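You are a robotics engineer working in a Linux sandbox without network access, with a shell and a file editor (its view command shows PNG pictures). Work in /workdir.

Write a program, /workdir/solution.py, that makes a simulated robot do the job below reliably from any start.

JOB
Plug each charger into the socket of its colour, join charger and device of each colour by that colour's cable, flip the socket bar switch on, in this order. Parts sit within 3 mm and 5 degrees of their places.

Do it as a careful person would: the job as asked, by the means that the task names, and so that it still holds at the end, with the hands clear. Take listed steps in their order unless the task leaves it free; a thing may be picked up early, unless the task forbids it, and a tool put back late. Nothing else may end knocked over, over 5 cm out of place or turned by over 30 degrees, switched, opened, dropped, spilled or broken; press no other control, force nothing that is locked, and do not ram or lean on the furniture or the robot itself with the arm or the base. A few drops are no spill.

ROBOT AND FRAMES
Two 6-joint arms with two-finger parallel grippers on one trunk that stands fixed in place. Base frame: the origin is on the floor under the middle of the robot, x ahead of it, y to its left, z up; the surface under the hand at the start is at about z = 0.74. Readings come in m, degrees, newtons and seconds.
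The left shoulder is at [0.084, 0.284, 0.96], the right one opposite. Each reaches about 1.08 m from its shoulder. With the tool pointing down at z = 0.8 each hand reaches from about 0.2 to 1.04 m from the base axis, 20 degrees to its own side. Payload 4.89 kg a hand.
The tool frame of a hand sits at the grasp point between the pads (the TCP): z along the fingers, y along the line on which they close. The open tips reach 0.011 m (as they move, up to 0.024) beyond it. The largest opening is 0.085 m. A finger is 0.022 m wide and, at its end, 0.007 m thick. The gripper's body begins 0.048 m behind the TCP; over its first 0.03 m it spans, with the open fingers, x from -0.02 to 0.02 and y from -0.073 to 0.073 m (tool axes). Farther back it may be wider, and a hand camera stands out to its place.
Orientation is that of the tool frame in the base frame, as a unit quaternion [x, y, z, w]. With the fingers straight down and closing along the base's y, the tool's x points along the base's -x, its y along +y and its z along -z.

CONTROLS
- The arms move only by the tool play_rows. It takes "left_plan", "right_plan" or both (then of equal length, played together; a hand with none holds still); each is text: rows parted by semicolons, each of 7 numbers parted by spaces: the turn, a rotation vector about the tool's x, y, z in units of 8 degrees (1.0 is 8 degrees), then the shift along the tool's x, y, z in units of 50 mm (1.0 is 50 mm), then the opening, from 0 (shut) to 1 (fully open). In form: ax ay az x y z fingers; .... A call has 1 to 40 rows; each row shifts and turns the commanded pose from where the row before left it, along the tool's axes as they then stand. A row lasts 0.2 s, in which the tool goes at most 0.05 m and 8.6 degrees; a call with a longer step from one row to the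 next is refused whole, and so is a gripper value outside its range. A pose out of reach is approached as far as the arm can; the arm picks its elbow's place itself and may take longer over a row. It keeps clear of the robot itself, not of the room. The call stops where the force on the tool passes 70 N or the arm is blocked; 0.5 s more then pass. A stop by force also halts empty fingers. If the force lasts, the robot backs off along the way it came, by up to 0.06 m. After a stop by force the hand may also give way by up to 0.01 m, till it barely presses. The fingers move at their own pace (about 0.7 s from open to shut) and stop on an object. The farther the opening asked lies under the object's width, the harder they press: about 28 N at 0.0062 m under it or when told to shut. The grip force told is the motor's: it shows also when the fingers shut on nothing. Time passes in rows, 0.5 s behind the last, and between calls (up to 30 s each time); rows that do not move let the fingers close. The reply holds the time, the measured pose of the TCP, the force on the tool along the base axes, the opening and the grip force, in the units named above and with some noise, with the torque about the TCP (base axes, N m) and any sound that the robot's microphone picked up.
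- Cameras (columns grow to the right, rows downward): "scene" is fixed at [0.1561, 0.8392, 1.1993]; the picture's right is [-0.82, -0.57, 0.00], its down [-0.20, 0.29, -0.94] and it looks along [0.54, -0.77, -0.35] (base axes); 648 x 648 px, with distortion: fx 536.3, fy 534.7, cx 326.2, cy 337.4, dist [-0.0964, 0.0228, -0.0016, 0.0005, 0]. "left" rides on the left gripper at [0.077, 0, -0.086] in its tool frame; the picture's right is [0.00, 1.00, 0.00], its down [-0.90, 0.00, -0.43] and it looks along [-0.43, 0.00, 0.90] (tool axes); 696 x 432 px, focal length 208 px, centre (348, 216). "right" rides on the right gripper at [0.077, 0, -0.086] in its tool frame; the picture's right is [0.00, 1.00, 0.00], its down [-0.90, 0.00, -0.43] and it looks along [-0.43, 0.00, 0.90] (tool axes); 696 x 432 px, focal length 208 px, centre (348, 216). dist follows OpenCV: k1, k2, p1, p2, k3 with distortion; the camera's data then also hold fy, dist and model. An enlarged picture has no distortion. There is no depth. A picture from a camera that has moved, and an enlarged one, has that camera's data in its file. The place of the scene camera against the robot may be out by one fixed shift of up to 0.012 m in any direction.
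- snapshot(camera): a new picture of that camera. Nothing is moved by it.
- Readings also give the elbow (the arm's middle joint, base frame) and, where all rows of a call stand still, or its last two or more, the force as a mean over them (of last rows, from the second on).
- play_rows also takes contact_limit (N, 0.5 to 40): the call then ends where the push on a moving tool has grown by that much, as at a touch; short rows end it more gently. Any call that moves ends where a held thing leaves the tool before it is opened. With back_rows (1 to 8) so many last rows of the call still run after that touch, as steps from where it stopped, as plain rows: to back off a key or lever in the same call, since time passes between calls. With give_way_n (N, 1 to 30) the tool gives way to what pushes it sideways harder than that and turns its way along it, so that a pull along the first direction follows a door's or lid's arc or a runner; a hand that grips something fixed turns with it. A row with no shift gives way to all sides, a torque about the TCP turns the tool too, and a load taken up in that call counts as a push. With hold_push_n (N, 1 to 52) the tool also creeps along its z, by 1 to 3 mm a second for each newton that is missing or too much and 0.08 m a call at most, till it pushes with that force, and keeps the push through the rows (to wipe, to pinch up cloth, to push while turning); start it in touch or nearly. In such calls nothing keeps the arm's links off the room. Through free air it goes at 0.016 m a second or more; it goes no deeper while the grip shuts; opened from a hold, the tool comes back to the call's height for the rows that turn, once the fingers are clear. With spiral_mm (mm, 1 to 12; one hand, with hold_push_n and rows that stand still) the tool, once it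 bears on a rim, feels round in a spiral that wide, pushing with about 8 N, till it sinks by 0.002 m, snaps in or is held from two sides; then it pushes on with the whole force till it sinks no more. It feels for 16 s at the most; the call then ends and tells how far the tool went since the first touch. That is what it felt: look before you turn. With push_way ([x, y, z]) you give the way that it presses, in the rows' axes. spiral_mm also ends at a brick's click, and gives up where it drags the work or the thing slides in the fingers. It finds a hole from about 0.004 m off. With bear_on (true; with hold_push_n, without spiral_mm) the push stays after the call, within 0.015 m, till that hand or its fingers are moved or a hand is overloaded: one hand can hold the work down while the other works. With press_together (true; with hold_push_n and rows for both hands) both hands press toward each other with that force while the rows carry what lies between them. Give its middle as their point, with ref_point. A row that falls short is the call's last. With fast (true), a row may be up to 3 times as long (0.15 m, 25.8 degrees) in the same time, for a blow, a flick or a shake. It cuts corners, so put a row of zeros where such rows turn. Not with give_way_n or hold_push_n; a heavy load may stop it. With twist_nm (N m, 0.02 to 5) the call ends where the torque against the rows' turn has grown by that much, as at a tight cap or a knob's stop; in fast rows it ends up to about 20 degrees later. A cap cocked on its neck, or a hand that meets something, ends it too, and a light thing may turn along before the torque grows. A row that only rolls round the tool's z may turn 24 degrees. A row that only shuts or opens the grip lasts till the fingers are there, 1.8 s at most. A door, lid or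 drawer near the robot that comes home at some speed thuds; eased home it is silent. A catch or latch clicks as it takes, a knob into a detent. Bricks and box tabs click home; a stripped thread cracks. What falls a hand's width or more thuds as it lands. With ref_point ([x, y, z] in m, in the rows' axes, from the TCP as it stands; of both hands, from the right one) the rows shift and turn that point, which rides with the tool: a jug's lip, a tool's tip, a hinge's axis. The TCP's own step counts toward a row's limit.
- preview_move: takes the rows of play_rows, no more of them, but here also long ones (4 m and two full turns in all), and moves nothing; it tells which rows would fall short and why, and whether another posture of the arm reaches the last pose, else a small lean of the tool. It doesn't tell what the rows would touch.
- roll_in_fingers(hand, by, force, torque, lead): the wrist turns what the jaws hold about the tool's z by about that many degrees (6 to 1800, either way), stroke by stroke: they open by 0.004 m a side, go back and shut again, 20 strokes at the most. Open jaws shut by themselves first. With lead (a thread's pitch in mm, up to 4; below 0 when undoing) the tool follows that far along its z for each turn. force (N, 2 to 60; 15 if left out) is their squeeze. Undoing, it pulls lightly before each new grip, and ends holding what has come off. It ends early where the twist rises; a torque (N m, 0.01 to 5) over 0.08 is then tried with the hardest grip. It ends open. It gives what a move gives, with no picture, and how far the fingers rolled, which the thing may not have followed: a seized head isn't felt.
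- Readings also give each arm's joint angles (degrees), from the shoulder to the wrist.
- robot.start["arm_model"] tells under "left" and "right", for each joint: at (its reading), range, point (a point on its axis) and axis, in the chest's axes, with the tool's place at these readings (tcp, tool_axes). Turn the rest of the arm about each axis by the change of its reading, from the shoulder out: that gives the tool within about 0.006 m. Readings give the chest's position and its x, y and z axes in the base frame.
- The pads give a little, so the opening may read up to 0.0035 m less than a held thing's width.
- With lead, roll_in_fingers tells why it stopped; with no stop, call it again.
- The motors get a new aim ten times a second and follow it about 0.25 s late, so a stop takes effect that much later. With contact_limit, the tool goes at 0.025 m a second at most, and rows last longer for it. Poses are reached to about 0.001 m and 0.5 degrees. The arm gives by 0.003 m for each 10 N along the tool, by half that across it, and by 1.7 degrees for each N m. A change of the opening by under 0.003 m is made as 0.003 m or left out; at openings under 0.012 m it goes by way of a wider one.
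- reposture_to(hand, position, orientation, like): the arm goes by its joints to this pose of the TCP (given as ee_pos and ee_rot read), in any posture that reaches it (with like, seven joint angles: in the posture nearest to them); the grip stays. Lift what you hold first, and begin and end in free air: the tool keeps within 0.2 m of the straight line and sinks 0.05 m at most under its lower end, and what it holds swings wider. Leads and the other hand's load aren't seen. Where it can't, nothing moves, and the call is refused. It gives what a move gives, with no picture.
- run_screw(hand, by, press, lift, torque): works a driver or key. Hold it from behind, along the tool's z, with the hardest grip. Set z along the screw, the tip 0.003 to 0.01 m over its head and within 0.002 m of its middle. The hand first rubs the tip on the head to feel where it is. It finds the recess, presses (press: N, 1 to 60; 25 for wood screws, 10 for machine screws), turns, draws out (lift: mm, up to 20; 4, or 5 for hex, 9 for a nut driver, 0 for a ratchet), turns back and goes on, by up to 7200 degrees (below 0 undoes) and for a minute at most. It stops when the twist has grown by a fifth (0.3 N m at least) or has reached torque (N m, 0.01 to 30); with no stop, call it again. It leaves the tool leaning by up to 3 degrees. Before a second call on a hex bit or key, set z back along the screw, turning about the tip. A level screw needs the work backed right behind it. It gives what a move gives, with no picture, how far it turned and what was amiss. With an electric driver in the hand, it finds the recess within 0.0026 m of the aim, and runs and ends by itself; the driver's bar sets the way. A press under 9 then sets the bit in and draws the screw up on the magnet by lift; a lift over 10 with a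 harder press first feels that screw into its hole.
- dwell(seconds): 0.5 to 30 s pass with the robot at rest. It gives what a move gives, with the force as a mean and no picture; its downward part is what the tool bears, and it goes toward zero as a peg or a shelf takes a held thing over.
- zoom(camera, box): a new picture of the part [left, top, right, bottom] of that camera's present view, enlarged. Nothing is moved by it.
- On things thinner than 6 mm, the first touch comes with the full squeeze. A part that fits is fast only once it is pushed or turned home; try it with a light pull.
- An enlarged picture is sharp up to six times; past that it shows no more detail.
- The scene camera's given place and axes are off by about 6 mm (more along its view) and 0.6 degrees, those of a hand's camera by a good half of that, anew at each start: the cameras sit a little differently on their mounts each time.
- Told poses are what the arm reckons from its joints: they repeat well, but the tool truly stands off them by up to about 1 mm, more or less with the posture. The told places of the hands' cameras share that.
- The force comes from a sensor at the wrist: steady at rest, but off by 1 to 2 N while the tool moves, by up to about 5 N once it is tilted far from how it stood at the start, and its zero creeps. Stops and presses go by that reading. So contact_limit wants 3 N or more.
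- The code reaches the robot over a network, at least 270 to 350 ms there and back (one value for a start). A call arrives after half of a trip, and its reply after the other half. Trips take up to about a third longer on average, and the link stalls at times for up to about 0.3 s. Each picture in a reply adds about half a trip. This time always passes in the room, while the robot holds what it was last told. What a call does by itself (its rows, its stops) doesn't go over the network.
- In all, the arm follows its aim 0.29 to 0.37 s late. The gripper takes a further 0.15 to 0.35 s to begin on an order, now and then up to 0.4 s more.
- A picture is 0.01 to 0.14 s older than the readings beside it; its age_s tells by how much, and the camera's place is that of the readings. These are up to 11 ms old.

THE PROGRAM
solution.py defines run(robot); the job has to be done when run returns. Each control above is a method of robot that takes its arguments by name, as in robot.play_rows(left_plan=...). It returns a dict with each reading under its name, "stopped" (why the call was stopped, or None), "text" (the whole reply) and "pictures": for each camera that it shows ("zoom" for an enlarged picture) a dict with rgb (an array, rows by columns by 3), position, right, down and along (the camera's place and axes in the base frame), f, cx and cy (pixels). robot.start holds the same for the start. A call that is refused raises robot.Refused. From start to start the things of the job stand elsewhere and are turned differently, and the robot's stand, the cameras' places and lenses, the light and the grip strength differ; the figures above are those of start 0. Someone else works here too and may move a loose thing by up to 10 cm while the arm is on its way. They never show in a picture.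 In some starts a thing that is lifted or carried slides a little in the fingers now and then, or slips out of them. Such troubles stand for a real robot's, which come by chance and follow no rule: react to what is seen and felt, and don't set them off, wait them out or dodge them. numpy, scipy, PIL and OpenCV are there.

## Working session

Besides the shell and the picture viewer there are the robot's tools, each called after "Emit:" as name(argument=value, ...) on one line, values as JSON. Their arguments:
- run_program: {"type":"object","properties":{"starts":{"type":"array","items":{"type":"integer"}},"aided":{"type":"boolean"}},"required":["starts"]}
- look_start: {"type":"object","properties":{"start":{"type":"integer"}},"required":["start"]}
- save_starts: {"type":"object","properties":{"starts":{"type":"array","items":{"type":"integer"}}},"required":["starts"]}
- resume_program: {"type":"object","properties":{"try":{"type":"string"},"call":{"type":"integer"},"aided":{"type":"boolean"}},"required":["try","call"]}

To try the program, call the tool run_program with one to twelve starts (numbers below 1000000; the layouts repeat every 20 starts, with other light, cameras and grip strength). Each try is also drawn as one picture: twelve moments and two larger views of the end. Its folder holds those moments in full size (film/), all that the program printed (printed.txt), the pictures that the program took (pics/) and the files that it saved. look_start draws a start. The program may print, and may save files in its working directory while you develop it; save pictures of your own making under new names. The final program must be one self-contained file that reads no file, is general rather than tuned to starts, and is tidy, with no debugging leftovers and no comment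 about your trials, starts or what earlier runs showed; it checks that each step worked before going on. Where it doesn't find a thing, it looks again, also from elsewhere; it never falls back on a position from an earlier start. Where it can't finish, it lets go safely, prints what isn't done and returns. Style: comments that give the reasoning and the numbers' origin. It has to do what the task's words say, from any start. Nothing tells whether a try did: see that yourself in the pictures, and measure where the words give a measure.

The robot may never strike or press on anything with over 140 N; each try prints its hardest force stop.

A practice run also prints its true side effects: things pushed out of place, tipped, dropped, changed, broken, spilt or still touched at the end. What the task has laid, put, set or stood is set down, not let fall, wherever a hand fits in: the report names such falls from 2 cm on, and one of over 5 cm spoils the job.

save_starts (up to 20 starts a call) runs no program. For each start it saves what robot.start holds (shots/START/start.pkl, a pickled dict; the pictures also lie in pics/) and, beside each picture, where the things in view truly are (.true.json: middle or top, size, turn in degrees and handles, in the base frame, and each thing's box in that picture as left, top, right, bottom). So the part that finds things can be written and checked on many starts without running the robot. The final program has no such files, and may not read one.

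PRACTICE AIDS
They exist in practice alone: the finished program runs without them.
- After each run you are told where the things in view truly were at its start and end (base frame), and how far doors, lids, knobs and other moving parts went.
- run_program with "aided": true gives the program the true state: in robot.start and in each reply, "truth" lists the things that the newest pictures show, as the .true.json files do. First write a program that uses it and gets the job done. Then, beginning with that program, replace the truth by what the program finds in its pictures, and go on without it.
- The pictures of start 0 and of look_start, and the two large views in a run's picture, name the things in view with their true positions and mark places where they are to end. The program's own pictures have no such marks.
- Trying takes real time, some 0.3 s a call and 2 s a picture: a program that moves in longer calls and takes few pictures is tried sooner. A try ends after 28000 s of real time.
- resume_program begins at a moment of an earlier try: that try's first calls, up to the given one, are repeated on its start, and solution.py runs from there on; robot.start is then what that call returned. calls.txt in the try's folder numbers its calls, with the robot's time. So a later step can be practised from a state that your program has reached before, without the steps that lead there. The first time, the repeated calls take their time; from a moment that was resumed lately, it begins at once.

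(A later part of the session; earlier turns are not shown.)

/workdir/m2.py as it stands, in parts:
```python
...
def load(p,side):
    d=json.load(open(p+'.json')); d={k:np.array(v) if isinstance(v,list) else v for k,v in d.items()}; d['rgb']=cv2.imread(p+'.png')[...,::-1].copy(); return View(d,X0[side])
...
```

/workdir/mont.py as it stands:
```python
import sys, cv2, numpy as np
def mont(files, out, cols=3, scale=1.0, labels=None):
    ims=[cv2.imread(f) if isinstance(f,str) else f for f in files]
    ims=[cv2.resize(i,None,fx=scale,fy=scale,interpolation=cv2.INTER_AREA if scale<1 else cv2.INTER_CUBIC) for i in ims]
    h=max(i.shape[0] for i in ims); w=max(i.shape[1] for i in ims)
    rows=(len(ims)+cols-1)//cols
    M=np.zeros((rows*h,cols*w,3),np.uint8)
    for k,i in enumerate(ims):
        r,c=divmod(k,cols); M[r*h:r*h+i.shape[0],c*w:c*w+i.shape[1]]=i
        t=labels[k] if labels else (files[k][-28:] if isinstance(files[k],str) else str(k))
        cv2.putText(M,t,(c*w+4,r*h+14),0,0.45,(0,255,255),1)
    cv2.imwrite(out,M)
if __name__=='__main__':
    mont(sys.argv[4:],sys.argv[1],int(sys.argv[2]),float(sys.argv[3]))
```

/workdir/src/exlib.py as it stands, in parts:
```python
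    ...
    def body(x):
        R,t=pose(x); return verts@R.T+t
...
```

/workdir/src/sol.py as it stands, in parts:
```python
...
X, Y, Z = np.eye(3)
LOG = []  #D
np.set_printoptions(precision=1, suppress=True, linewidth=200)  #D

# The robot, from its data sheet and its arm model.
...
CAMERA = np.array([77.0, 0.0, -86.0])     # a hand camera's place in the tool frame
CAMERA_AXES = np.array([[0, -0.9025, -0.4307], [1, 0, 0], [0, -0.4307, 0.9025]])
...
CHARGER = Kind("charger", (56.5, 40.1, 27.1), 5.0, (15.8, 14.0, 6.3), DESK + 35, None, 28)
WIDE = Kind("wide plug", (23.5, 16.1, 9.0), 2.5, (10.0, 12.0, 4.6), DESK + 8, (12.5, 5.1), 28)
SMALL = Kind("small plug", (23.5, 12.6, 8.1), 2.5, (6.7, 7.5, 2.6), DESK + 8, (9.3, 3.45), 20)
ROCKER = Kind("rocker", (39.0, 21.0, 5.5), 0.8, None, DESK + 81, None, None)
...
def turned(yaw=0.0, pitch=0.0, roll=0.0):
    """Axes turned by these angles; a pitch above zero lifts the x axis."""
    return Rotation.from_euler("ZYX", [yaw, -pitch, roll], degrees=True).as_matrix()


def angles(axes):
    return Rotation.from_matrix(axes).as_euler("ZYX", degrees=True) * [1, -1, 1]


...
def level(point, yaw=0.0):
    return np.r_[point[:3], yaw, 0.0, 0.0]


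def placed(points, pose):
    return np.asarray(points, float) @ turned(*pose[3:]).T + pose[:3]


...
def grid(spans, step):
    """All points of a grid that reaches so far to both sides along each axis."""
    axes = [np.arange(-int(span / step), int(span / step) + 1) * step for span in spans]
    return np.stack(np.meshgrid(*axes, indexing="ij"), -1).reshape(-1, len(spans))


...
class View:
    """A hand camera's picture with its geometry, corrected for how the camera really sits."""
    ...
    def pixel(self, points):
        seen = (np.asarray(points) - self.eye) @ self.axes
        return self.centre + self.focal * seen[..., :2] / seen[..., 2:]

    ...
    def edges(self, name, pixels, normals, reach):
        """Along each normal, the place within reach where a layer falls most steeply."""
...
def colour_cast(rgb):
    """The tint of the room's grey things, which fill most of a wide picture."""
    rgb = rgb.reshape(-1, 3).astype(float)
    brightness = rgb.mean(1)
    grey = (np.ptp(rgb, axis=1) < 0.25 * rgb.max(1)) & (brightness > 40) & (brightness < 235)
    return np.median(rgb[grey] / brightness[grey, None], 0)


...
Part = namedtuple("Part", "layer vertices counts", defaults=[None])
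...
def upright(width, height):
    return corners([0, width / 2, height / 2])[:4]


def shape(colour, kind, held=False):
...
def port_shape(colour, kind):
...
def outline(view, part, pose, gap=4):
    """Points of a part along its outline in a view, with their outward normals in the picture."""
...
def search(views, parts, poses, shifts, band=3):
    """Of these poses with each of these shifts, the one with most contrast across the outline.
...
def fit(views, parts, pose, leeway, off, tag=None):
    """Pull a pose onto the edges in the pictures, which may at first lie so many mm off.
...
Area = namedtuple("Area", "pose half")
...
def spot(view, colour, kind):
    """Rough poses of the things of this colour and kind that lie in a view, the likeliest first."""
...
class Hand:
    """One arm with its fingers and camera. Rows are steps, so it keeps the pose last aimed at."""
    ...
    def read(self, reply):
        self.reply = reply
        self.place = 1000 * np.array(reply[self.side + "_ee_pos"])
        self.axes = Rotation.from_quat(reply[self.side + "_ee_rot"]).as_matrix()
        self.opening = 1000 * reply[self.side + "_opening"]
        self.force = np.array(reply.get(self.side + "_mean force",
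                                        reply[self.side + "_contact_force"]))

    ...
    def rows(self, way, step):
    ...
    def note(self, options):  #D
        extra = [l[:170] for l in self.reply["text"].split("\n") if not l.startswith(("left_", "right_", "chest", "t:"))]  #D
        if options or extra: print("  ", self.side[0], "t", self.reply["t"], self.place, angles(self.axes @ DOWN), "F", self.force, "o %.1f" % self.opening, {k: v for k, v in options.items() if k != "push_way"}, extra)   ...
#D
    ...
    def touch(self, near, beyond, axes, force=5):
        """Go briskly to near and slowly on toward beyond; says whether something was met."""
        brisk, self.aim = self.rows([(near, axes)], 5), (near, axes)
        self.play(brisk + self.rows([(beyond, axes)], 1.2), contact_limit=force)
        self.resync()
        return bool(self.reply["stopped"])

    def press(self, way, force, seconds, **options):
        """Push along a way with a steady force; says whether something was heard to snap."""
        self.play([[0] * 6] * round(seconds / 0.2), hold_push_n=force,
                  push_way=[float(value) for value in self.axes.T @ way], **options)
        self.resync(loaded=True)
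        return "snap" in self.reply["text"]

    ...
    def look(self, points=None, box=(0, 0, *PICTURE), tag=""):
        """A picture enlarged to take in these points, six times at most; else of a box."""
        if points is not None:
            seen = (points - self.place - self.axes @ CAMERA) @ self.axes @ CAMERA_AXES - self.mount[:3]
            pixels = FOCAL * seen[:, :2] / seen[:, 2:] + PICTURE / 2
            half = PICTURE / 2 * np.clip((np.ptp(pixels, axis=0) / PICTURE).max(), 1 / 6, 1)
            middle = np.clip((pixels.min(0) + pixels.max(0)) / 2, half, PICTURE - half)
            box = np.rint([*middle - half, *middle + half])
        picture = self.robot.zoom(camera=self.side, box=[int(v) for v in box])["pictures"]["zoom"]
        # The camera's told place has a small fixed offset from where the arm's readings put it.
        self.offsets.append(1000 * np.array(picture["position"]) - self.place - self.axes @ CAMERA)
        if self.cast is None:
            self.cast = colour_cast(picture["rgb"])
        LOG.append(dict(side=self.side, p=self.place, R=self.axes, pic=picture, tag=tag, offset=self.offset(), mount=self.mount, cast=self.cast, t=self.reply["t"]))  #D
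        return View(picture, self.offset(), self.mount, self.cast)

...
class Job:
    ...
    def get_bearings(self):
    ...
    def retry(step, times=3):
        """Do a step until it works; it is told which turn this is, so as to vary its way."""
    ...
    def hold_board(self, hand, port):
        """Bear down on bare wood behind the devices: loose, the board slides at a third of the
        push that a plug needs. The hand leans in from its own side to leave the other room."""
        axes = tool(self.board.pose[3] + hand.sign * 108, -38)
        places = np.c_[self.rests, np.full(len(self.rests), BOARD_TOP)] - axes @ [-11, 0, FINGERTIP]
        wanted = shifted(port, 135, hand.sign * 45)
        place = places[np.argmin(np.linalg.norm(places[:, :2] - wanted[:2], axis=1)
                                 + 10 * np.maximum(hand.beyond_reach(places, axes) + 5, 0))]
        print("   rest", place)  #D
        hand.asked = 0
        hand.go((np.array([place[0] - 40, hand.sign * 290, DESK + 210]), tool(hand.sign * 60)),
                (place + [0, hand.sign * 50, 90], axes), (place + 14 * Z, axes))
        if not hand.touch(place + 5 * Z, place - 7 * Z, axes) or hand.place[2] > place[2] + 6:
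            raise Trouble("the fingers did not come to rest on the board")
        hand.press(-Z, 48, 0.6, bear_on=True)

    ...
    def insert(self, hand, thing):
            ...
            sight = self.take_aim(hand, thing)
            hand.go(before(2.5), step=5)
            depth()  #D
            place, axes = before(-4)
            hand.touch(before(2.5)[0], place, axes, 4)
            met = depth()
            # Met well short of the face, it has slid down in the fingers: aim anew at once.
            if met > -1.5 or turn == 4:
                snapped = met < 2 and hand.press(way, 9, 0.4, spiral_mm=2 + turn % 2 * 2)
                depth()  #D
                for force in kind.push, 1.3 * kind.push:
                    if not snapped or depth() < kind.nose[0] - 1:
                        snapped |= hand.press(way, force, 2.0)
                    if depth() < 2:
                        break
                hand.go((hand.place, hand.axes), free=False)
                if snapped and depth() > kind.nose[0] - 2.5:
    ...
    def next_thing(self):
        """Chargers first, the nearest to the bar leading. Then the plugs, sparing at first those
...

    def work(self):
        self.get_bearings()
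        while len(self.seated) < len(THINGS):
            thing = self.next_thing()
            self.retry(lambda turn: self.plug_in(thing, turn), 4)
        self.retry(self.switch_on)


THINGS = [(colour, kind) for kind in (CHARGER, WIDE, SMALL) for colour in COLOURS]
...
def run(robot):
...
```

View /workdir/v/a.png

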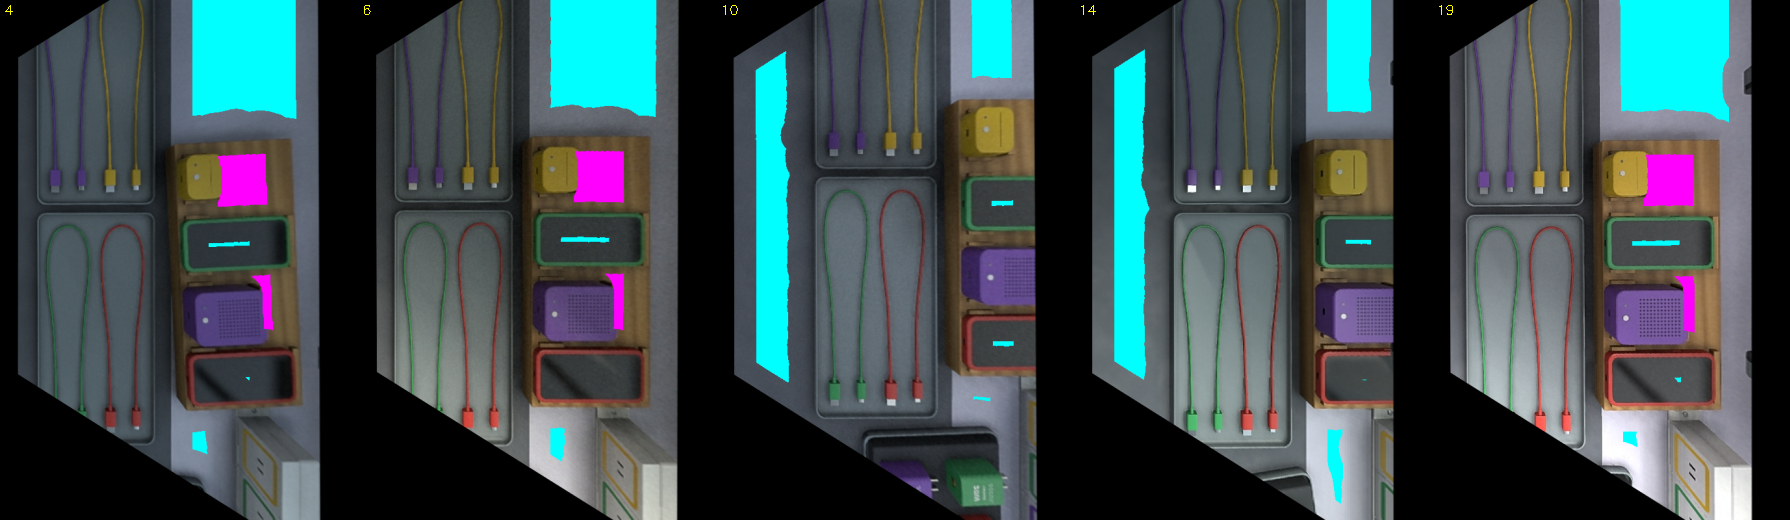

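```bash
cd /workdir && sed -i 's/shifted(port, 135, hand.sign \* 45)/shifted(port, 148, hand.sign * 45)/' src/sol.py && mkdir -p tmp && cat > t4.py <<'EOF'
import pickle, cv2, numpy as np, sys, time, os
sys.path.insert(0,'src')
import sol
from sol import *
R=os.path.abspath('runs'); os.chdir('tmp')
for d in ('013_start20','013_start40','013_start60','011_start20','011_start40'):
    L=pickle.load(open(f'{R}/{d}/log.pkl','rb')); print('==',d)
    cast={l['side']:colour_cast(l['pic']['rgb']) for l in L if l['tag']=='cal'}
    V=[View(l['pic'],l['offset'],l['mount'],cast[l['side']]) for l in L]
    idx=lambda t:[i for i,l in enumerate(L) if l['tag']==t]
    t=time.time()
    def port(ii,colour,kind,guess):
        doubt = {CHARGER: (8, 8, 3), WIDE: (2, 3, 3), SMALL: (8, 12, 10)}[kind]
        views=[V[i] for i in ii]; parts=port_shape(colour,kind); t=time.time()
        p0 = search(views, parts, [level(guess)], grid(doubt, 1.0 if kind is CHARGER else 0.5))
        p,s=fit(views, parts, p0, [3, 3, 3, 0, 0, 1], 1); print('port',kind.name,p0[:3],p,'%.2f %.1fs'%(s,time.time()-t)); return p
    P=port(idx('port'),'yellow',SMALL,np.array([704,-224,778.]))
    S=port(idx('socket'),'green',CHARGER,np.array([811,258,779.5]))
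    U=port(idx('seated'),'green',WIDE,S[:3]-56.5*X)
    def loc(ii,colour,kind):
        a,b=V[ii[0]],V[ii[1]]; a.shows=lambda p:True; t=time.time()
        f=spot(a,colour,kind)
        if not f: print('none',kind.name); return
        pose=f[0]; parts=shape(colour,kind); sight=(pose[:3]-a.eye)/(a.eye[2]-pose[2])
        p1=search([b], parts[:1], [pose], grid([26], 1.0) * sight)
        p,s=fit([a,b], parts, p1, [5, 5, 3, 5, 3, 3], 3); print('loc',kind.name,pose[:4],p1[2].round(1),p,'%.2f %.1fs'%(s,time.time()-t))
    loc(idx('lying')[:2],'yellow',SMALL); loc(idx('lying')[2:],'green',WIDE); loc(idx('charger'),'green',CHARGER)
    if d.startswith('011'):
        for ii in (idx('switch')[1:3],idx('switch')[2:4]):
            views=[V[i] for i in ii]; views[0].shows=lambda p:True
            found = spot(views[0], "red", ROCKER)
            if not found: print('no rocker'); continue
            pose, parts = level(found[0], 0), shape("red", ROCKER)
            sight = (pose[:3] - views[0].eye) / (views[0].eye[2] - pose[2])
            pose = search(views, parts, [pose + [0, 0, 0, 0, pitch, 0] for pitch in (-6, 0, 6)],
                      (grid([8], 0.5) * sight + grid((3, 0, 0), 0.5)[:, None]).reshape(-1, 3))
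            print('rocker',found[0][:4],pose,*fit(views, parts, pose, [3, 3, 3, 2, 8, 0], 1.5))
EOF
python3 t4.py 2>&1 | cut -c1-200; grep -h "fit \(port\|lying\|socket\|usba\|charger\) " runs/013_start{20,40}/printed.txt | cut -c1-100
```

```text
== 013_start20
port small plug [ 697.  -227.5  780. ] [ 697.2 -227.6  779.9    0.     0.     0. ] 1.00 0.5s
port charger [816.  261.  776.5] [814.4 260.6 778.2   0.    0.    0.1] 0.91 0.5s
port wide plug [758.4 260.6 777.7] [758.3 260.6 777.4   0.    0.   -0.4] 0.61 0.1s
loc small plug [ 654.5 -231.1  747.6   90.3] 746.6 [ 654.3 -230.7  746.6   90.2    0.4   -2.3] 0.95 0.6s
loc wide plug [529.6 143.6 746.8  90.4] 747.8 [529.8 143.2 747.6  90.3   1.2   0.5] 0.81 0.5s
loc charger [652.4 263.3 774.7 -10.3] 773.7 [652.3 263.3 774.6 -10.4  -0.1  -1.2] 0.92 0.4s
== 013_start40
port small plug [ 702.5 -227.5  785. ] [ 702.4 -227.5  785.2    0.     0.    -0.1] 0.81 0.4s
port charger [816.  260.  779.5] [815.5 259.9 779.8   0.    0.   -0.1] 0.64 0.4s
port wide plug [759.5 259.9 780.3] [759.5 260.  780.3   0.    0.   -0. ] 1.00 0.1s
loc small plug [ 654.7 -226.6  752.6   90.3] 750.6 [ 654.4 -225.8  751.1   90.2    1.1   -1.6] 0.93 0.5s
loc wide plug [530.1 144.1 747.4  90. ] 748.4 [530.2 143.7 748.1  90.1   0.8   1. ] 0.84 0.6s
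loc charger [653.6 262.9 775.3 -10.5] 776.3 [653.5 262.8 775.8 -10.5  -0.    0.3] 0.99 0.4s
== 013_start60
port small plug [ 699.  -227.5  782. ] [ 699.4 -227.4  781.8    0.     0.    -0.2] 1.00 0.4s
port charger [814.  260.  779.5] [814.5 260.3 778.6   0.    0.    0. ] 1.00 0.4s
port wide plug [759.  260.3 777.6] [758.6 260.4 778.    0.    0.    0.6] 0.62 0.1s
loc small plug [ 654.6 -228.4  749.3   90.2] 747.3 [ 654.1 -227.2  747.3   90.2    0.6    0.8] 0.94 0.6s
loc wide plug [530.3 143.2 747.5  90.5] 747.5 [530.3 143.2 747.2  90.2   1.7   0.3] 0.88 0.5s
loc charger [652.3 263.5 774.7 -10.4] 774.7 [652.3 263.5 774.9 -10.4  -0.2   0.6] 0.84 0.3s
== 011_start20
port small plug [ 700.  -227.5  780. ] [ 700.  -227.6  780.2    0.     0.    -0. ] 1.00 0.5s
port charger [815.  261.  777.5] [814.4 260.9 778.    0.    0.   -0.1] 0.99 0.5s
port wide plug [758.4 260.9 778.5] [758.7 260.8 778.2   0.    0.   -0.5] 0.95 0.1s
loc small plug [ 654.7 -228.5  747.5   90. ] 746.5 [ 654.5 -228.1  746.6   89.9    0.5   -1.4] 0.94 0.7s
loc wide plug [529.5 144.  746.5  90.2] 746.5 [529.6 143.9 746.6  90.1   1.3  -0.5] 0.85 0.7s
loc charger [652.7 263.7 774.2 -10.5] 774.2 [652.4 263.6 774.4 -10.6  -0.1  -1. ] 0.94 0.4s
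rocker [ 837.5  298.9  819.8 -179.1] [838.1 298.8 820.3   0.    6.    0. ] [837.8 298.7 820.5  -0.1   5.    0. ] 0.8240963855421687
rocker [837.3 298.8 820.7 179.1] [838.1 298.6 820.2   0.    6.    0. ] [838.  298.5 819.9  -0.1   6.1   0. ] 0.8052256532066508
== 011_start40
port small plug [ 700.5 -228.5  782. ] [ 700.8 -228.3  781.8    0.     0.     0.1] 1.00 0.5s
port charger [815.  260.  779.5] [814.7 260.3 779.5   0.    0.   -0.1] 0.76 0.6s
port wide plug [758.7 260.3 779.5] [758.6 260.1 779.3   0.    0.    0.1] 0.84 0.1s
loc small plug [ 654.9 -227.3  748.9   90.2] 747.9 [ 654.7 -227.   747.9   90.1    0.9   -2.1] 0.89 0.7s
loc wide plug [529.8 143.4 747.   90.2] 748.0 [529.9 143.2 747.4  90.2   0.8   1.3] 0.85 0.8s
loc charger [652.8 263.4 775.  -10.4] 776.0 [652.8 263.4 775.4 -10.4  -0.1   0.8] 0.97 0.4s
rocker [ 837.3  297.9  822.4 -179.2] [838.6 298.1 821.4   0.    6.    0. ] [838.4 298.1 821.6  -0.1   5.1   0. ] 0.9653579676674365
rocker [837.7 298.1 821.5 178.9] [838.6 298.  821.    0.    6.    0. ] [838.8 297.9 820.9   0.1   5.9   0. ] 0.746606334841629
   fit port [ 697.15 -227.65  779.97    0.58   -0.      0.14] med 0.51 support 0.99 84
   fit lying [ 654.3  -230.73  746.62   90.2     0.46   -2.54] med 0.29 support 0.94 216
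   fit socket [814.37 260.56 778.03   0.22   0.11   0.23] med 0.56 support 0.88 849
   fit charger [652.33 263.25 774.37 -10.41  -0.48  -0.25] med 0.46 support 0.91 435
   fit usba [758.29 260.59 777.57   0.05   4.62  -0.05] med 0.13 support 1.00 102
   fit lying [529.83 143.22 747.63  90.29   1.     0.63] med 0.27 support 0.80 281
   fit port [ 675.42 -228.01  801.73   -0.46   -0.      0.04] med 0.39 support 0.40 80
   fit lying [ 654.4  -225.84  751.08   90.19    1.05   -1.53] med 0.34 support 0.91 216
   fit socket [815.53 259.94 779.77   0.06  -0.08  -0.06] med 1.28 support 0.43 901
   fit charger [653.53 262.76 775.73 -10.51  -0.13   0.28] med 0.29 support 0.97 435
   fit usba [759.45 259.97 780.45   0.02   2.83  -0.01] med 0.16 support 1.00 106
   fit lying [530.25 143.71 748.11  90.11   0.68   1.05] med 0.38 support 0.81 296
```

```bash
cd /workdir && cat > t5.py <<'EOF'
import pickle, cv2, numpy as np, sys, time, os
sys.path.insert(0,'src')
import sol
from sol import *
from mont import mont
ims=[]
for d,U in (('013_start20',[758.3,260.6,777.4]),('013_start40',[759.5,260,780.3]),('013_start60',[758.6,260.4,778])):
    L=pickle.load(open(f'runs/{d}/log.pkl','rb'))
    for i in (27,29,33,35):
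        l=L[i]; v=View(l['pic'],l['offset'],l['mount'],np.ones(3))
        px=v.pixel(placed(upright(12.5,5.1),level(np.array(U)))); c=px.mean(0)
        k=4; M=np.array([[k,0,220-k*c[0]],[0,k,140-k*c[1]]])
        im=cv2.warpAffine(v.picture['rgb'][...,::-1].copy(),M,(440,280),flags=cv2.INTER_CUBIC)
        for u in (px-c)*k+[220,140]: cv2.circle(im,tuple(np.rint(u).astype(int)),2,(0,0,255),-1)
        ims.append(im)
mont(ims,'v/a.png',4,1)
EOF
python3 t5.py
```

```text
(no output)
```

View /workdir/v/a.png

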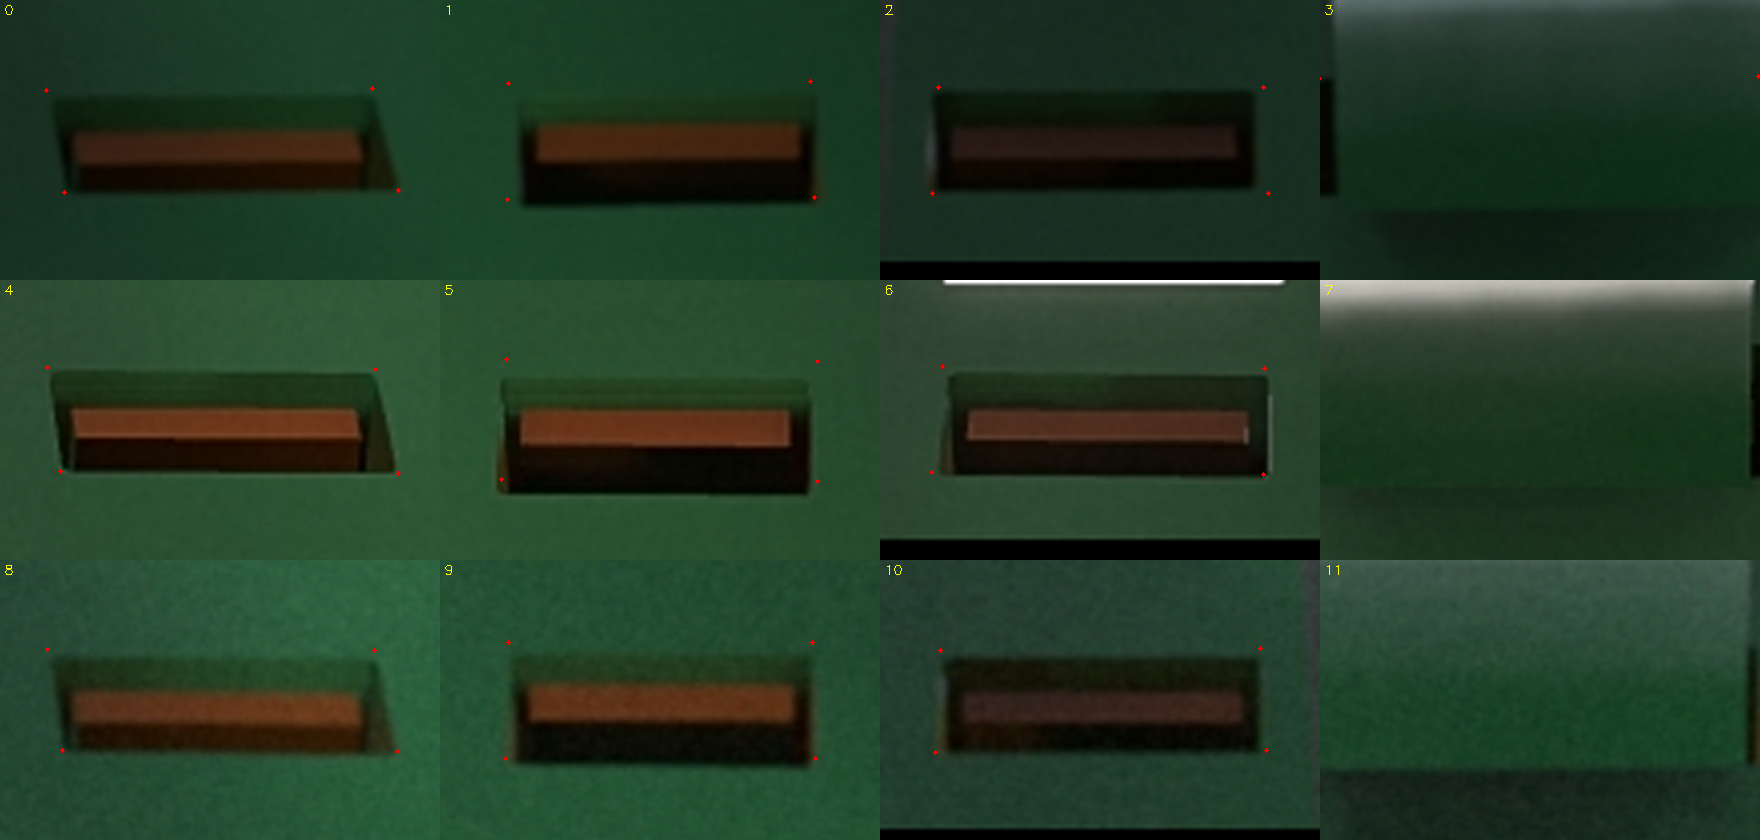

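```bash
cd /workdir && cat > t5.py <<'EOF'
import pickle, cv2, numpy as np, sys, time, os
sys.path.insert(0,'src')
from sol import *
def size(views,P,w,h):
    x=np.r_[P,w,h]
    for it in range(3):
        M=[]
        for v in views:
            part=Part('dark',upright(*x[3:])); pts,n=outline(v,part,level(x),2); e,f=v.edges('dark',v.pixel(pts+x[:3]),n,3); M.append((v,pts[f]/np.r_[1,x[3:]],n[f],e[f]))
        x=least_squares(lambda x:np.concatenate([((v.pixel(p*np.r_[1,x[3:]]+x[:3])-e)*n).sum(1) for v,p,n,e in M]),x,loss='cauchy',f_scale=.5).x
    return x
np.set_printoptions(precision=2)
for d,U,P in (('013_start20',[758.3,260.6,777.4],[697.2,-227.6,779.9]),('013_start40',[759.5,260,780.3],[702.4,-227.5,785.2]),('013_start60',[758.6,260.4,778],[699.4,-227.4,781.8]),('011_start20',[758.7,260.8,778.2],[700,-227.6,780.2]),('011_start40',[758.6,260.1,779.3],[700.8,-228.3,781.8])):
    L=pickle.load(open(f'runs/{d}/log.pkl','rb')); V=lambda t:[View(l['pic'],l['offset'],l['mount'],np.ones(3)) for l in L if l['tag']==t]
    print(size(V('seated'),U,12.5,5),size(V('port'),P,9.3,3.45))
EOF
python3 t5.py
```

```text
[758.05 260.58 777.81  12.32   4.67] [ 697.15 -227.65  779.88    9.26    3.42]
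[759.31 259.97 780.58  12.35   4.84] [ 702.36 -227.54  785.15    9.29    3.43]
[758.46 260.39 778.17  12.34   5.03] [ 699.31 -227.42  781.88    9.2     3.37]
[758.39 260.75 778.54  12.3    4.75] [ 699.97 -227.59  780.2     9.26    3.41]
[758.43 260.16 779.59  12.36   4.84] [ 700.75 -228.32  781.86    9.22    3.43]
```

```bash
cd /workdir && python3 - <<'EOF'
s=open('src/sol.py').read()
s=s.replace('(12.5, 5.1), 28)','(12.35, 4.85), 28)').replace('(9.3, 3.45), 20)','(9.25, 3.42), 20)')
s=s.replace('''    def work(self):
        self.get_bearings()
        while len(self.seated) < len(THINGS):
            thing = self.next_thing()
''','''    def dump(self):  #D
        t = max(self.left.reply["t"], self.right.reply["t"])  #D
        k = lambda d: {(c, kind.name): v for (c, kind), v in d.items()}  #D
        hands = [dict(mount=h.mount, offsets=h.offsets, cast=h.cast, parked=h.parked, asked=h.asked) for h in (self.left, self.right)]  #D
        pickle.dump(dict(hands=hands, middles=[self.middles[h] for h in (self.left, self.right)], board=tuple(self.board), rests=self.rests, bar=self.bar, ports=k(self.ports), loose=k(self.loose), seated=k(self.seated)), open("state_%.1f.pkl" % t, "wb"))  #D
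#D
    def load(self, path):  #D
        d = pickle.load(open(path, "rb"))  #D
        kinds = {k.name: k for k in (CHARGER, WIDE, SMALL)}  #D
        k = lambda d: {(c, kinds[n]): v for (c, n), v in d.items()}  #D
        for h, v, m in zip((self.left, self.right), d["hands"], d["middles"]): h.__dict__.update(v); self.middles[h] = m  #D
        self.board, self.rests, self.bar, self.ports, self.loose, self.seated = Area(*d["board"]), d["rests"], d["bar"], k(d["ports"]), k(d["loose"]), k(d["seated"])  #D
#D
    def work(self):
        if RESUME: self.load(RESUME); self.get_bearings = lambda: None  #D
        self.get_bearings()
        while len(self.seated) < len(THINGS):
            self.dump()  #D
            if len(self.seated) >= STOP_AFTER: return  #D
            thing = self.next_thing()
''')
s=s.replace('''        self.retry(self.switch_on)
''','''        self.dump()  #D
        self.retry(self.switch_on)
''')
s=s.replace('''LOG = []  #D
''','''LOG = []  #D
RESUME, STOP_AFTER = None, 99  #D
''')
s=s.replace('''        LOG.append(dict(side=self.side, p=self.place, R=self.axes, pic=picture,''','''        LOG.append(dict(side=self.side, p=self.place, R=self.axes, pic=picture,''')
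open('src/sol.py','w').write(s)
EOF
cat > build.py <<'EOF'
"""build.py debug [RESUME] [STOP_AFTER] | final"""
import re,sys
s=open('/workdir/src/sol.py').read()
if sys.argv[1]=='debug':
    if len(sys.argv)>2: s=s.replace('RESUME, STOP_AFTER = None, 99','RESUME, STOP_AFTER = %r, %s'%(None if sys.argv[2]=='-' else sys.argv[2],sys.argv[3] if len(sys.argv)>3 else 99))
else:
    s=''.join(l for l in s.splitlines(True) if not l.rstrip().endswith('#D'))
    s=re.sub(r',\s*tag=("[^"]*"|None)','',s); s=re.sub(r'\(tag="[^"]*"\)','()',s)
    assert 'tag' not in s and 'pickle' not in s
open(sys.argv[-1] if sys.argv[-1].endswith('.py') and len(sys.argv)>2 else '/workdir/solution.py','w').write(s)
compile(s,'solution.py','exec')
EOF
cat > mock.py <<'EOF'
import sys,os,pickle,numpy as np
sys.path.insert(0,'/workdir/src'); import sol; from sol import *
st=pickle.load(open('/workdir/shots/0/start.pkl','rb')); os.chdir('/workdir/tmp')
sh=np.array([float(sys.argv[1]),float(sys.argv[2]),0,0,0,0]); P=lambda x,y,z,yaw=0:np.array([x,y,z,yaw,0,0.])+sh
W={('red',CHARGER):P(667,340,775,-10),('green',CHARGER):P(653,261,775,-10),('yellow',CHARGER):P(574,357,775,-10),('purple',CHARGER):P(560,279,775,-10),
('green',WIDE):P(530,144,748,90),('green',SMALL):P(570,144,748,90),('red',WIDE):P(614,144,748,90),('red',SMALL):P(654,144,748,90),
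('purple',WIDE):P(530,-226,748,90),('purple',SMALL):P(570,-226,748,90),('yellow',WIDE):P(614,-226,748,90),('yellow',SMALL):P(654,-226,748,90),('red',ROCKER):P(838,298,820)}
class R:
    class Refused(Exception): pass
    start=st; t=0; calls=0; pressed=False
    def __init__(s):
        s.h={k:dict(p=np.array(st[k+'_ee_pos'])*1000,R=Rotation.from_quat(st[k+'_ee_rot']).as_matrix(),o=85,held=None) for k in('left','right')}
    def reply(s,stopped=None,text=''):
        s.calls+=1; s.t+=.8; r=dict(t=round(s.t,1),stopped=stopped,text=text)
        for k,h in s.h.items(): r.update({k+'_ee_pos':h['p']/1000,k+'_ee_rot':Rotation.from_matrix(h['R']).as_quat(),k+'_opening':h['o']/1000,k+'_contact_force':[0,0,0]})
        return r
    def play_rows(s,**kw):
        side='left' if 'left_plan' in kw else 'right'; h=s.h[side]; rows=np.array([[float(v) for v in r.split()] for r in kw[side+'_plan'].split(';')]); assert len(rows)<=40
        stop=None;text=''
        if 'contact_limit' in kw and (rows[:,:6]!=0).any() and not (h['o']>50): rows=rows[:-3]; stop='touch'
        for r in rows:
            assert np.linalg.norm(r[:3])*8<=8.6 and np.linalg.norm(r[3:6])<=1 and 0<=r[6]<=1,r
            h['p']=h['p']+h['R']@r[3:6]*50; h['R']=h['R']@Rotation.from_rotvec(r[:3]*8,degrees=True).as_matrix(); s.t+=.2
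            if h['held']: k,a,b=h['held']; W[k]=np.r_[h['p']+h['R']@b,angles(h['R']@a)]
            if r[6]>0: h['held']=None; h['o']=r[6]*85
            elif not h['held']:
                h['o']=0
                for k,p in W.items():
                    if k[1] is not ROCKER and np.linalg.norm(p[:3]-h['p'])<25: h['held']=(k,h['R'].T@turned(*p[3:]),h['R'].T@(p[:3]-h['p'])); h['o']=k[1].body[1]
        if 'hold_push_n' in kw and h['held'] and 'spiral_mm' not in kw: h['p']=h['p']+h['R']@np.array(kw['push_way'])*(h['held'][0][1].nose[0]-.4); text='heard: snap'
        if stop and np.linalg.norm(h['p']-W['red',ROCKER][:3])<50: s.pressed=True
        return s.reply(stop,text)
    def zoom(s,camera,box):
        h=s.h[camera]; A=h['R']@CAMERA_AXES; assert 0<=box[0]<box[2]<=696 and 0<=box[1]<box[3]<=432,box; s.t+=.5
        return dict(pictures=dict(zoom=dict(rgb=np.full((4,4,3),100,np.uint8),position=(h['p']+h['R']@CAMERA)/1000,right=A[:,0],down=A[:,1],along=A[:,2],f=208,cx=348,cy=216)))
r=R()
sol.middle_of_things=lambda v,side:(np.array([700,200]) if side>0 else np.array([685,-130]))+sh[:2]
sol.solve_mount=lambda *a:np.zeros(6)
sol.find_board=lambda v:Area(P(778,-86,768),np.array([92.5,196]))
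sol.find_device=lambda v,b,c:P(701,dict(red=57,purple=-38,green=-133,yellow=-228)[c],778)
sol.find_rests=lambda v,b:np.r_[grid((9,35),1)+[843,-32],grid((33,33),1)+[818,-228]]+sh[:2]
sol.find_sockets=lambda v:{c:P(814,y,779) for c,y in dict(yellow=185,green=261,purple=337,red=413).items()}
sol.find_clearings=lambda v:grid((30,200),2)+[430,-150]+sh[:2]
sol.spot=lambda v,c,k:[level(W[c,k],W[c,k][3])]
sol.search=lambda v,parts,poses,shifts,band=3:poses[len(poses)//2]
sol.fit=lambda v,parts,pose,l,o,tag=None:(pose+([0,0,0,0,-6 if r.pressed else 6,0] if tag=='rocker' else np.zeros(6)),1)
View.shows=lambda s,p:True
Hand.note=lambda s,o:None
run(r); print(r.calls)
EOF
python3 mock.py 0 0 | grep -E "^(=====|END|Stop|   (trouble|carry|rest|missed|else|not)|[0-9])"; python3 mock.py 100 -50 | grep -E "^(=====|END|Stop|   (trouble|carry|rest|missed|else|not)|[0-9])" | tail -24; python3 -m pyflakes src/sol.py 2>&1 | head
```

```text
===== red charger 0 left t 64.1
   carry [667. 340. 705. 413.] 791.0
===== green charger 0 left t 89.8
   carry [653. 261. 705. 261.] 791.0
===== yellow charger 0 left t 115.0
   carry [574. 357. 705. 357. 705. 185.] 791.0
===== purple charger 0 left t 142.4
   carry [560. 279. 705. 337.] 791.0
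===== red small plug 0 left t 168.4
   carry [654.  144.  647.5  57. ] 791.0
   rest [849.1  -2.8 793.7]
===== purple small plug 0 right t 219.2
   carry [ 570.  -226.   647.5  -38. ] 791.0
   rest [849.1   6.8 793.7]
===== green small plug 0 right t 273.6
   carry [ 570.   144.   647.5 -133. ] 791.0
   rest [849.1 -61.2 793.7]
===== green wide plug 0 left t 324.0
   carry [530.  144.  700.8 261. ] 791.0
===== red wide plug 0 left t 362.2
   carry [614.  144.  700.8 413. ] 791.0
===== purple wide plug 0 left t 396.2
   carry [ 530.  -226.   700.8  337. ] 791.0
===== yellow wide plug 0 left t 433.0
   carry [ 614.  -226.   614.   185.   700.8  185. ] 791.0
===== yellow small plug 0 right t 469.4
   carry [ 654.  -226.   647.5 -228. ] 791.0
   rest [ 849.1 -189.2  793.7]
END True 12 546.0 
251
===== red small plug 0 left t 170.4
   carry [754.   94.  747.5   7. ] 791.0
   rest [949.1 -52.8 793.7]
===== purple small plug 0 right t 221.8
   carry [ 670.  -276.   747.5  -88. ] 791.0
   rest [936.1 -41.2 793.7]
===== green small plug 0 right t 278.0
   carry [ 670.    94.   747.5 -183. ] 791.0
   rest [932.1 -52.2 793.7]
===== green wide plug 0 left t 328.6
   carry [630.   94.  800.8 211. ] 791.0
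===== red wide plug 0 left t 367.2
   carry [714.   94.  800.8 363. ] 791.0
===== purple wide plug 0 left t 401.0
   carry [ 630. -276.  560. -264.] 791.0
   carry [ 560.  -264.   800.8  287. ] 791.0
===== yellow wide plug 0 left t 471.4
   carry [ 714. -276.  560. -264.] 791.0
   carry [ 560.  -264.   560.   135.   800.8  135. ] 791.0
===== yellow small plug 0 right t 543.4
   carry [ 754.  -276.   747.5 -278. ] 791.0
   rest [932.1 -52.2 793.7]
END True 12 623.0 
277
python3.13: No module named pyflakes
```

```bash
cd /workdir && python3 build.py debug
```

```text
(no output)
```

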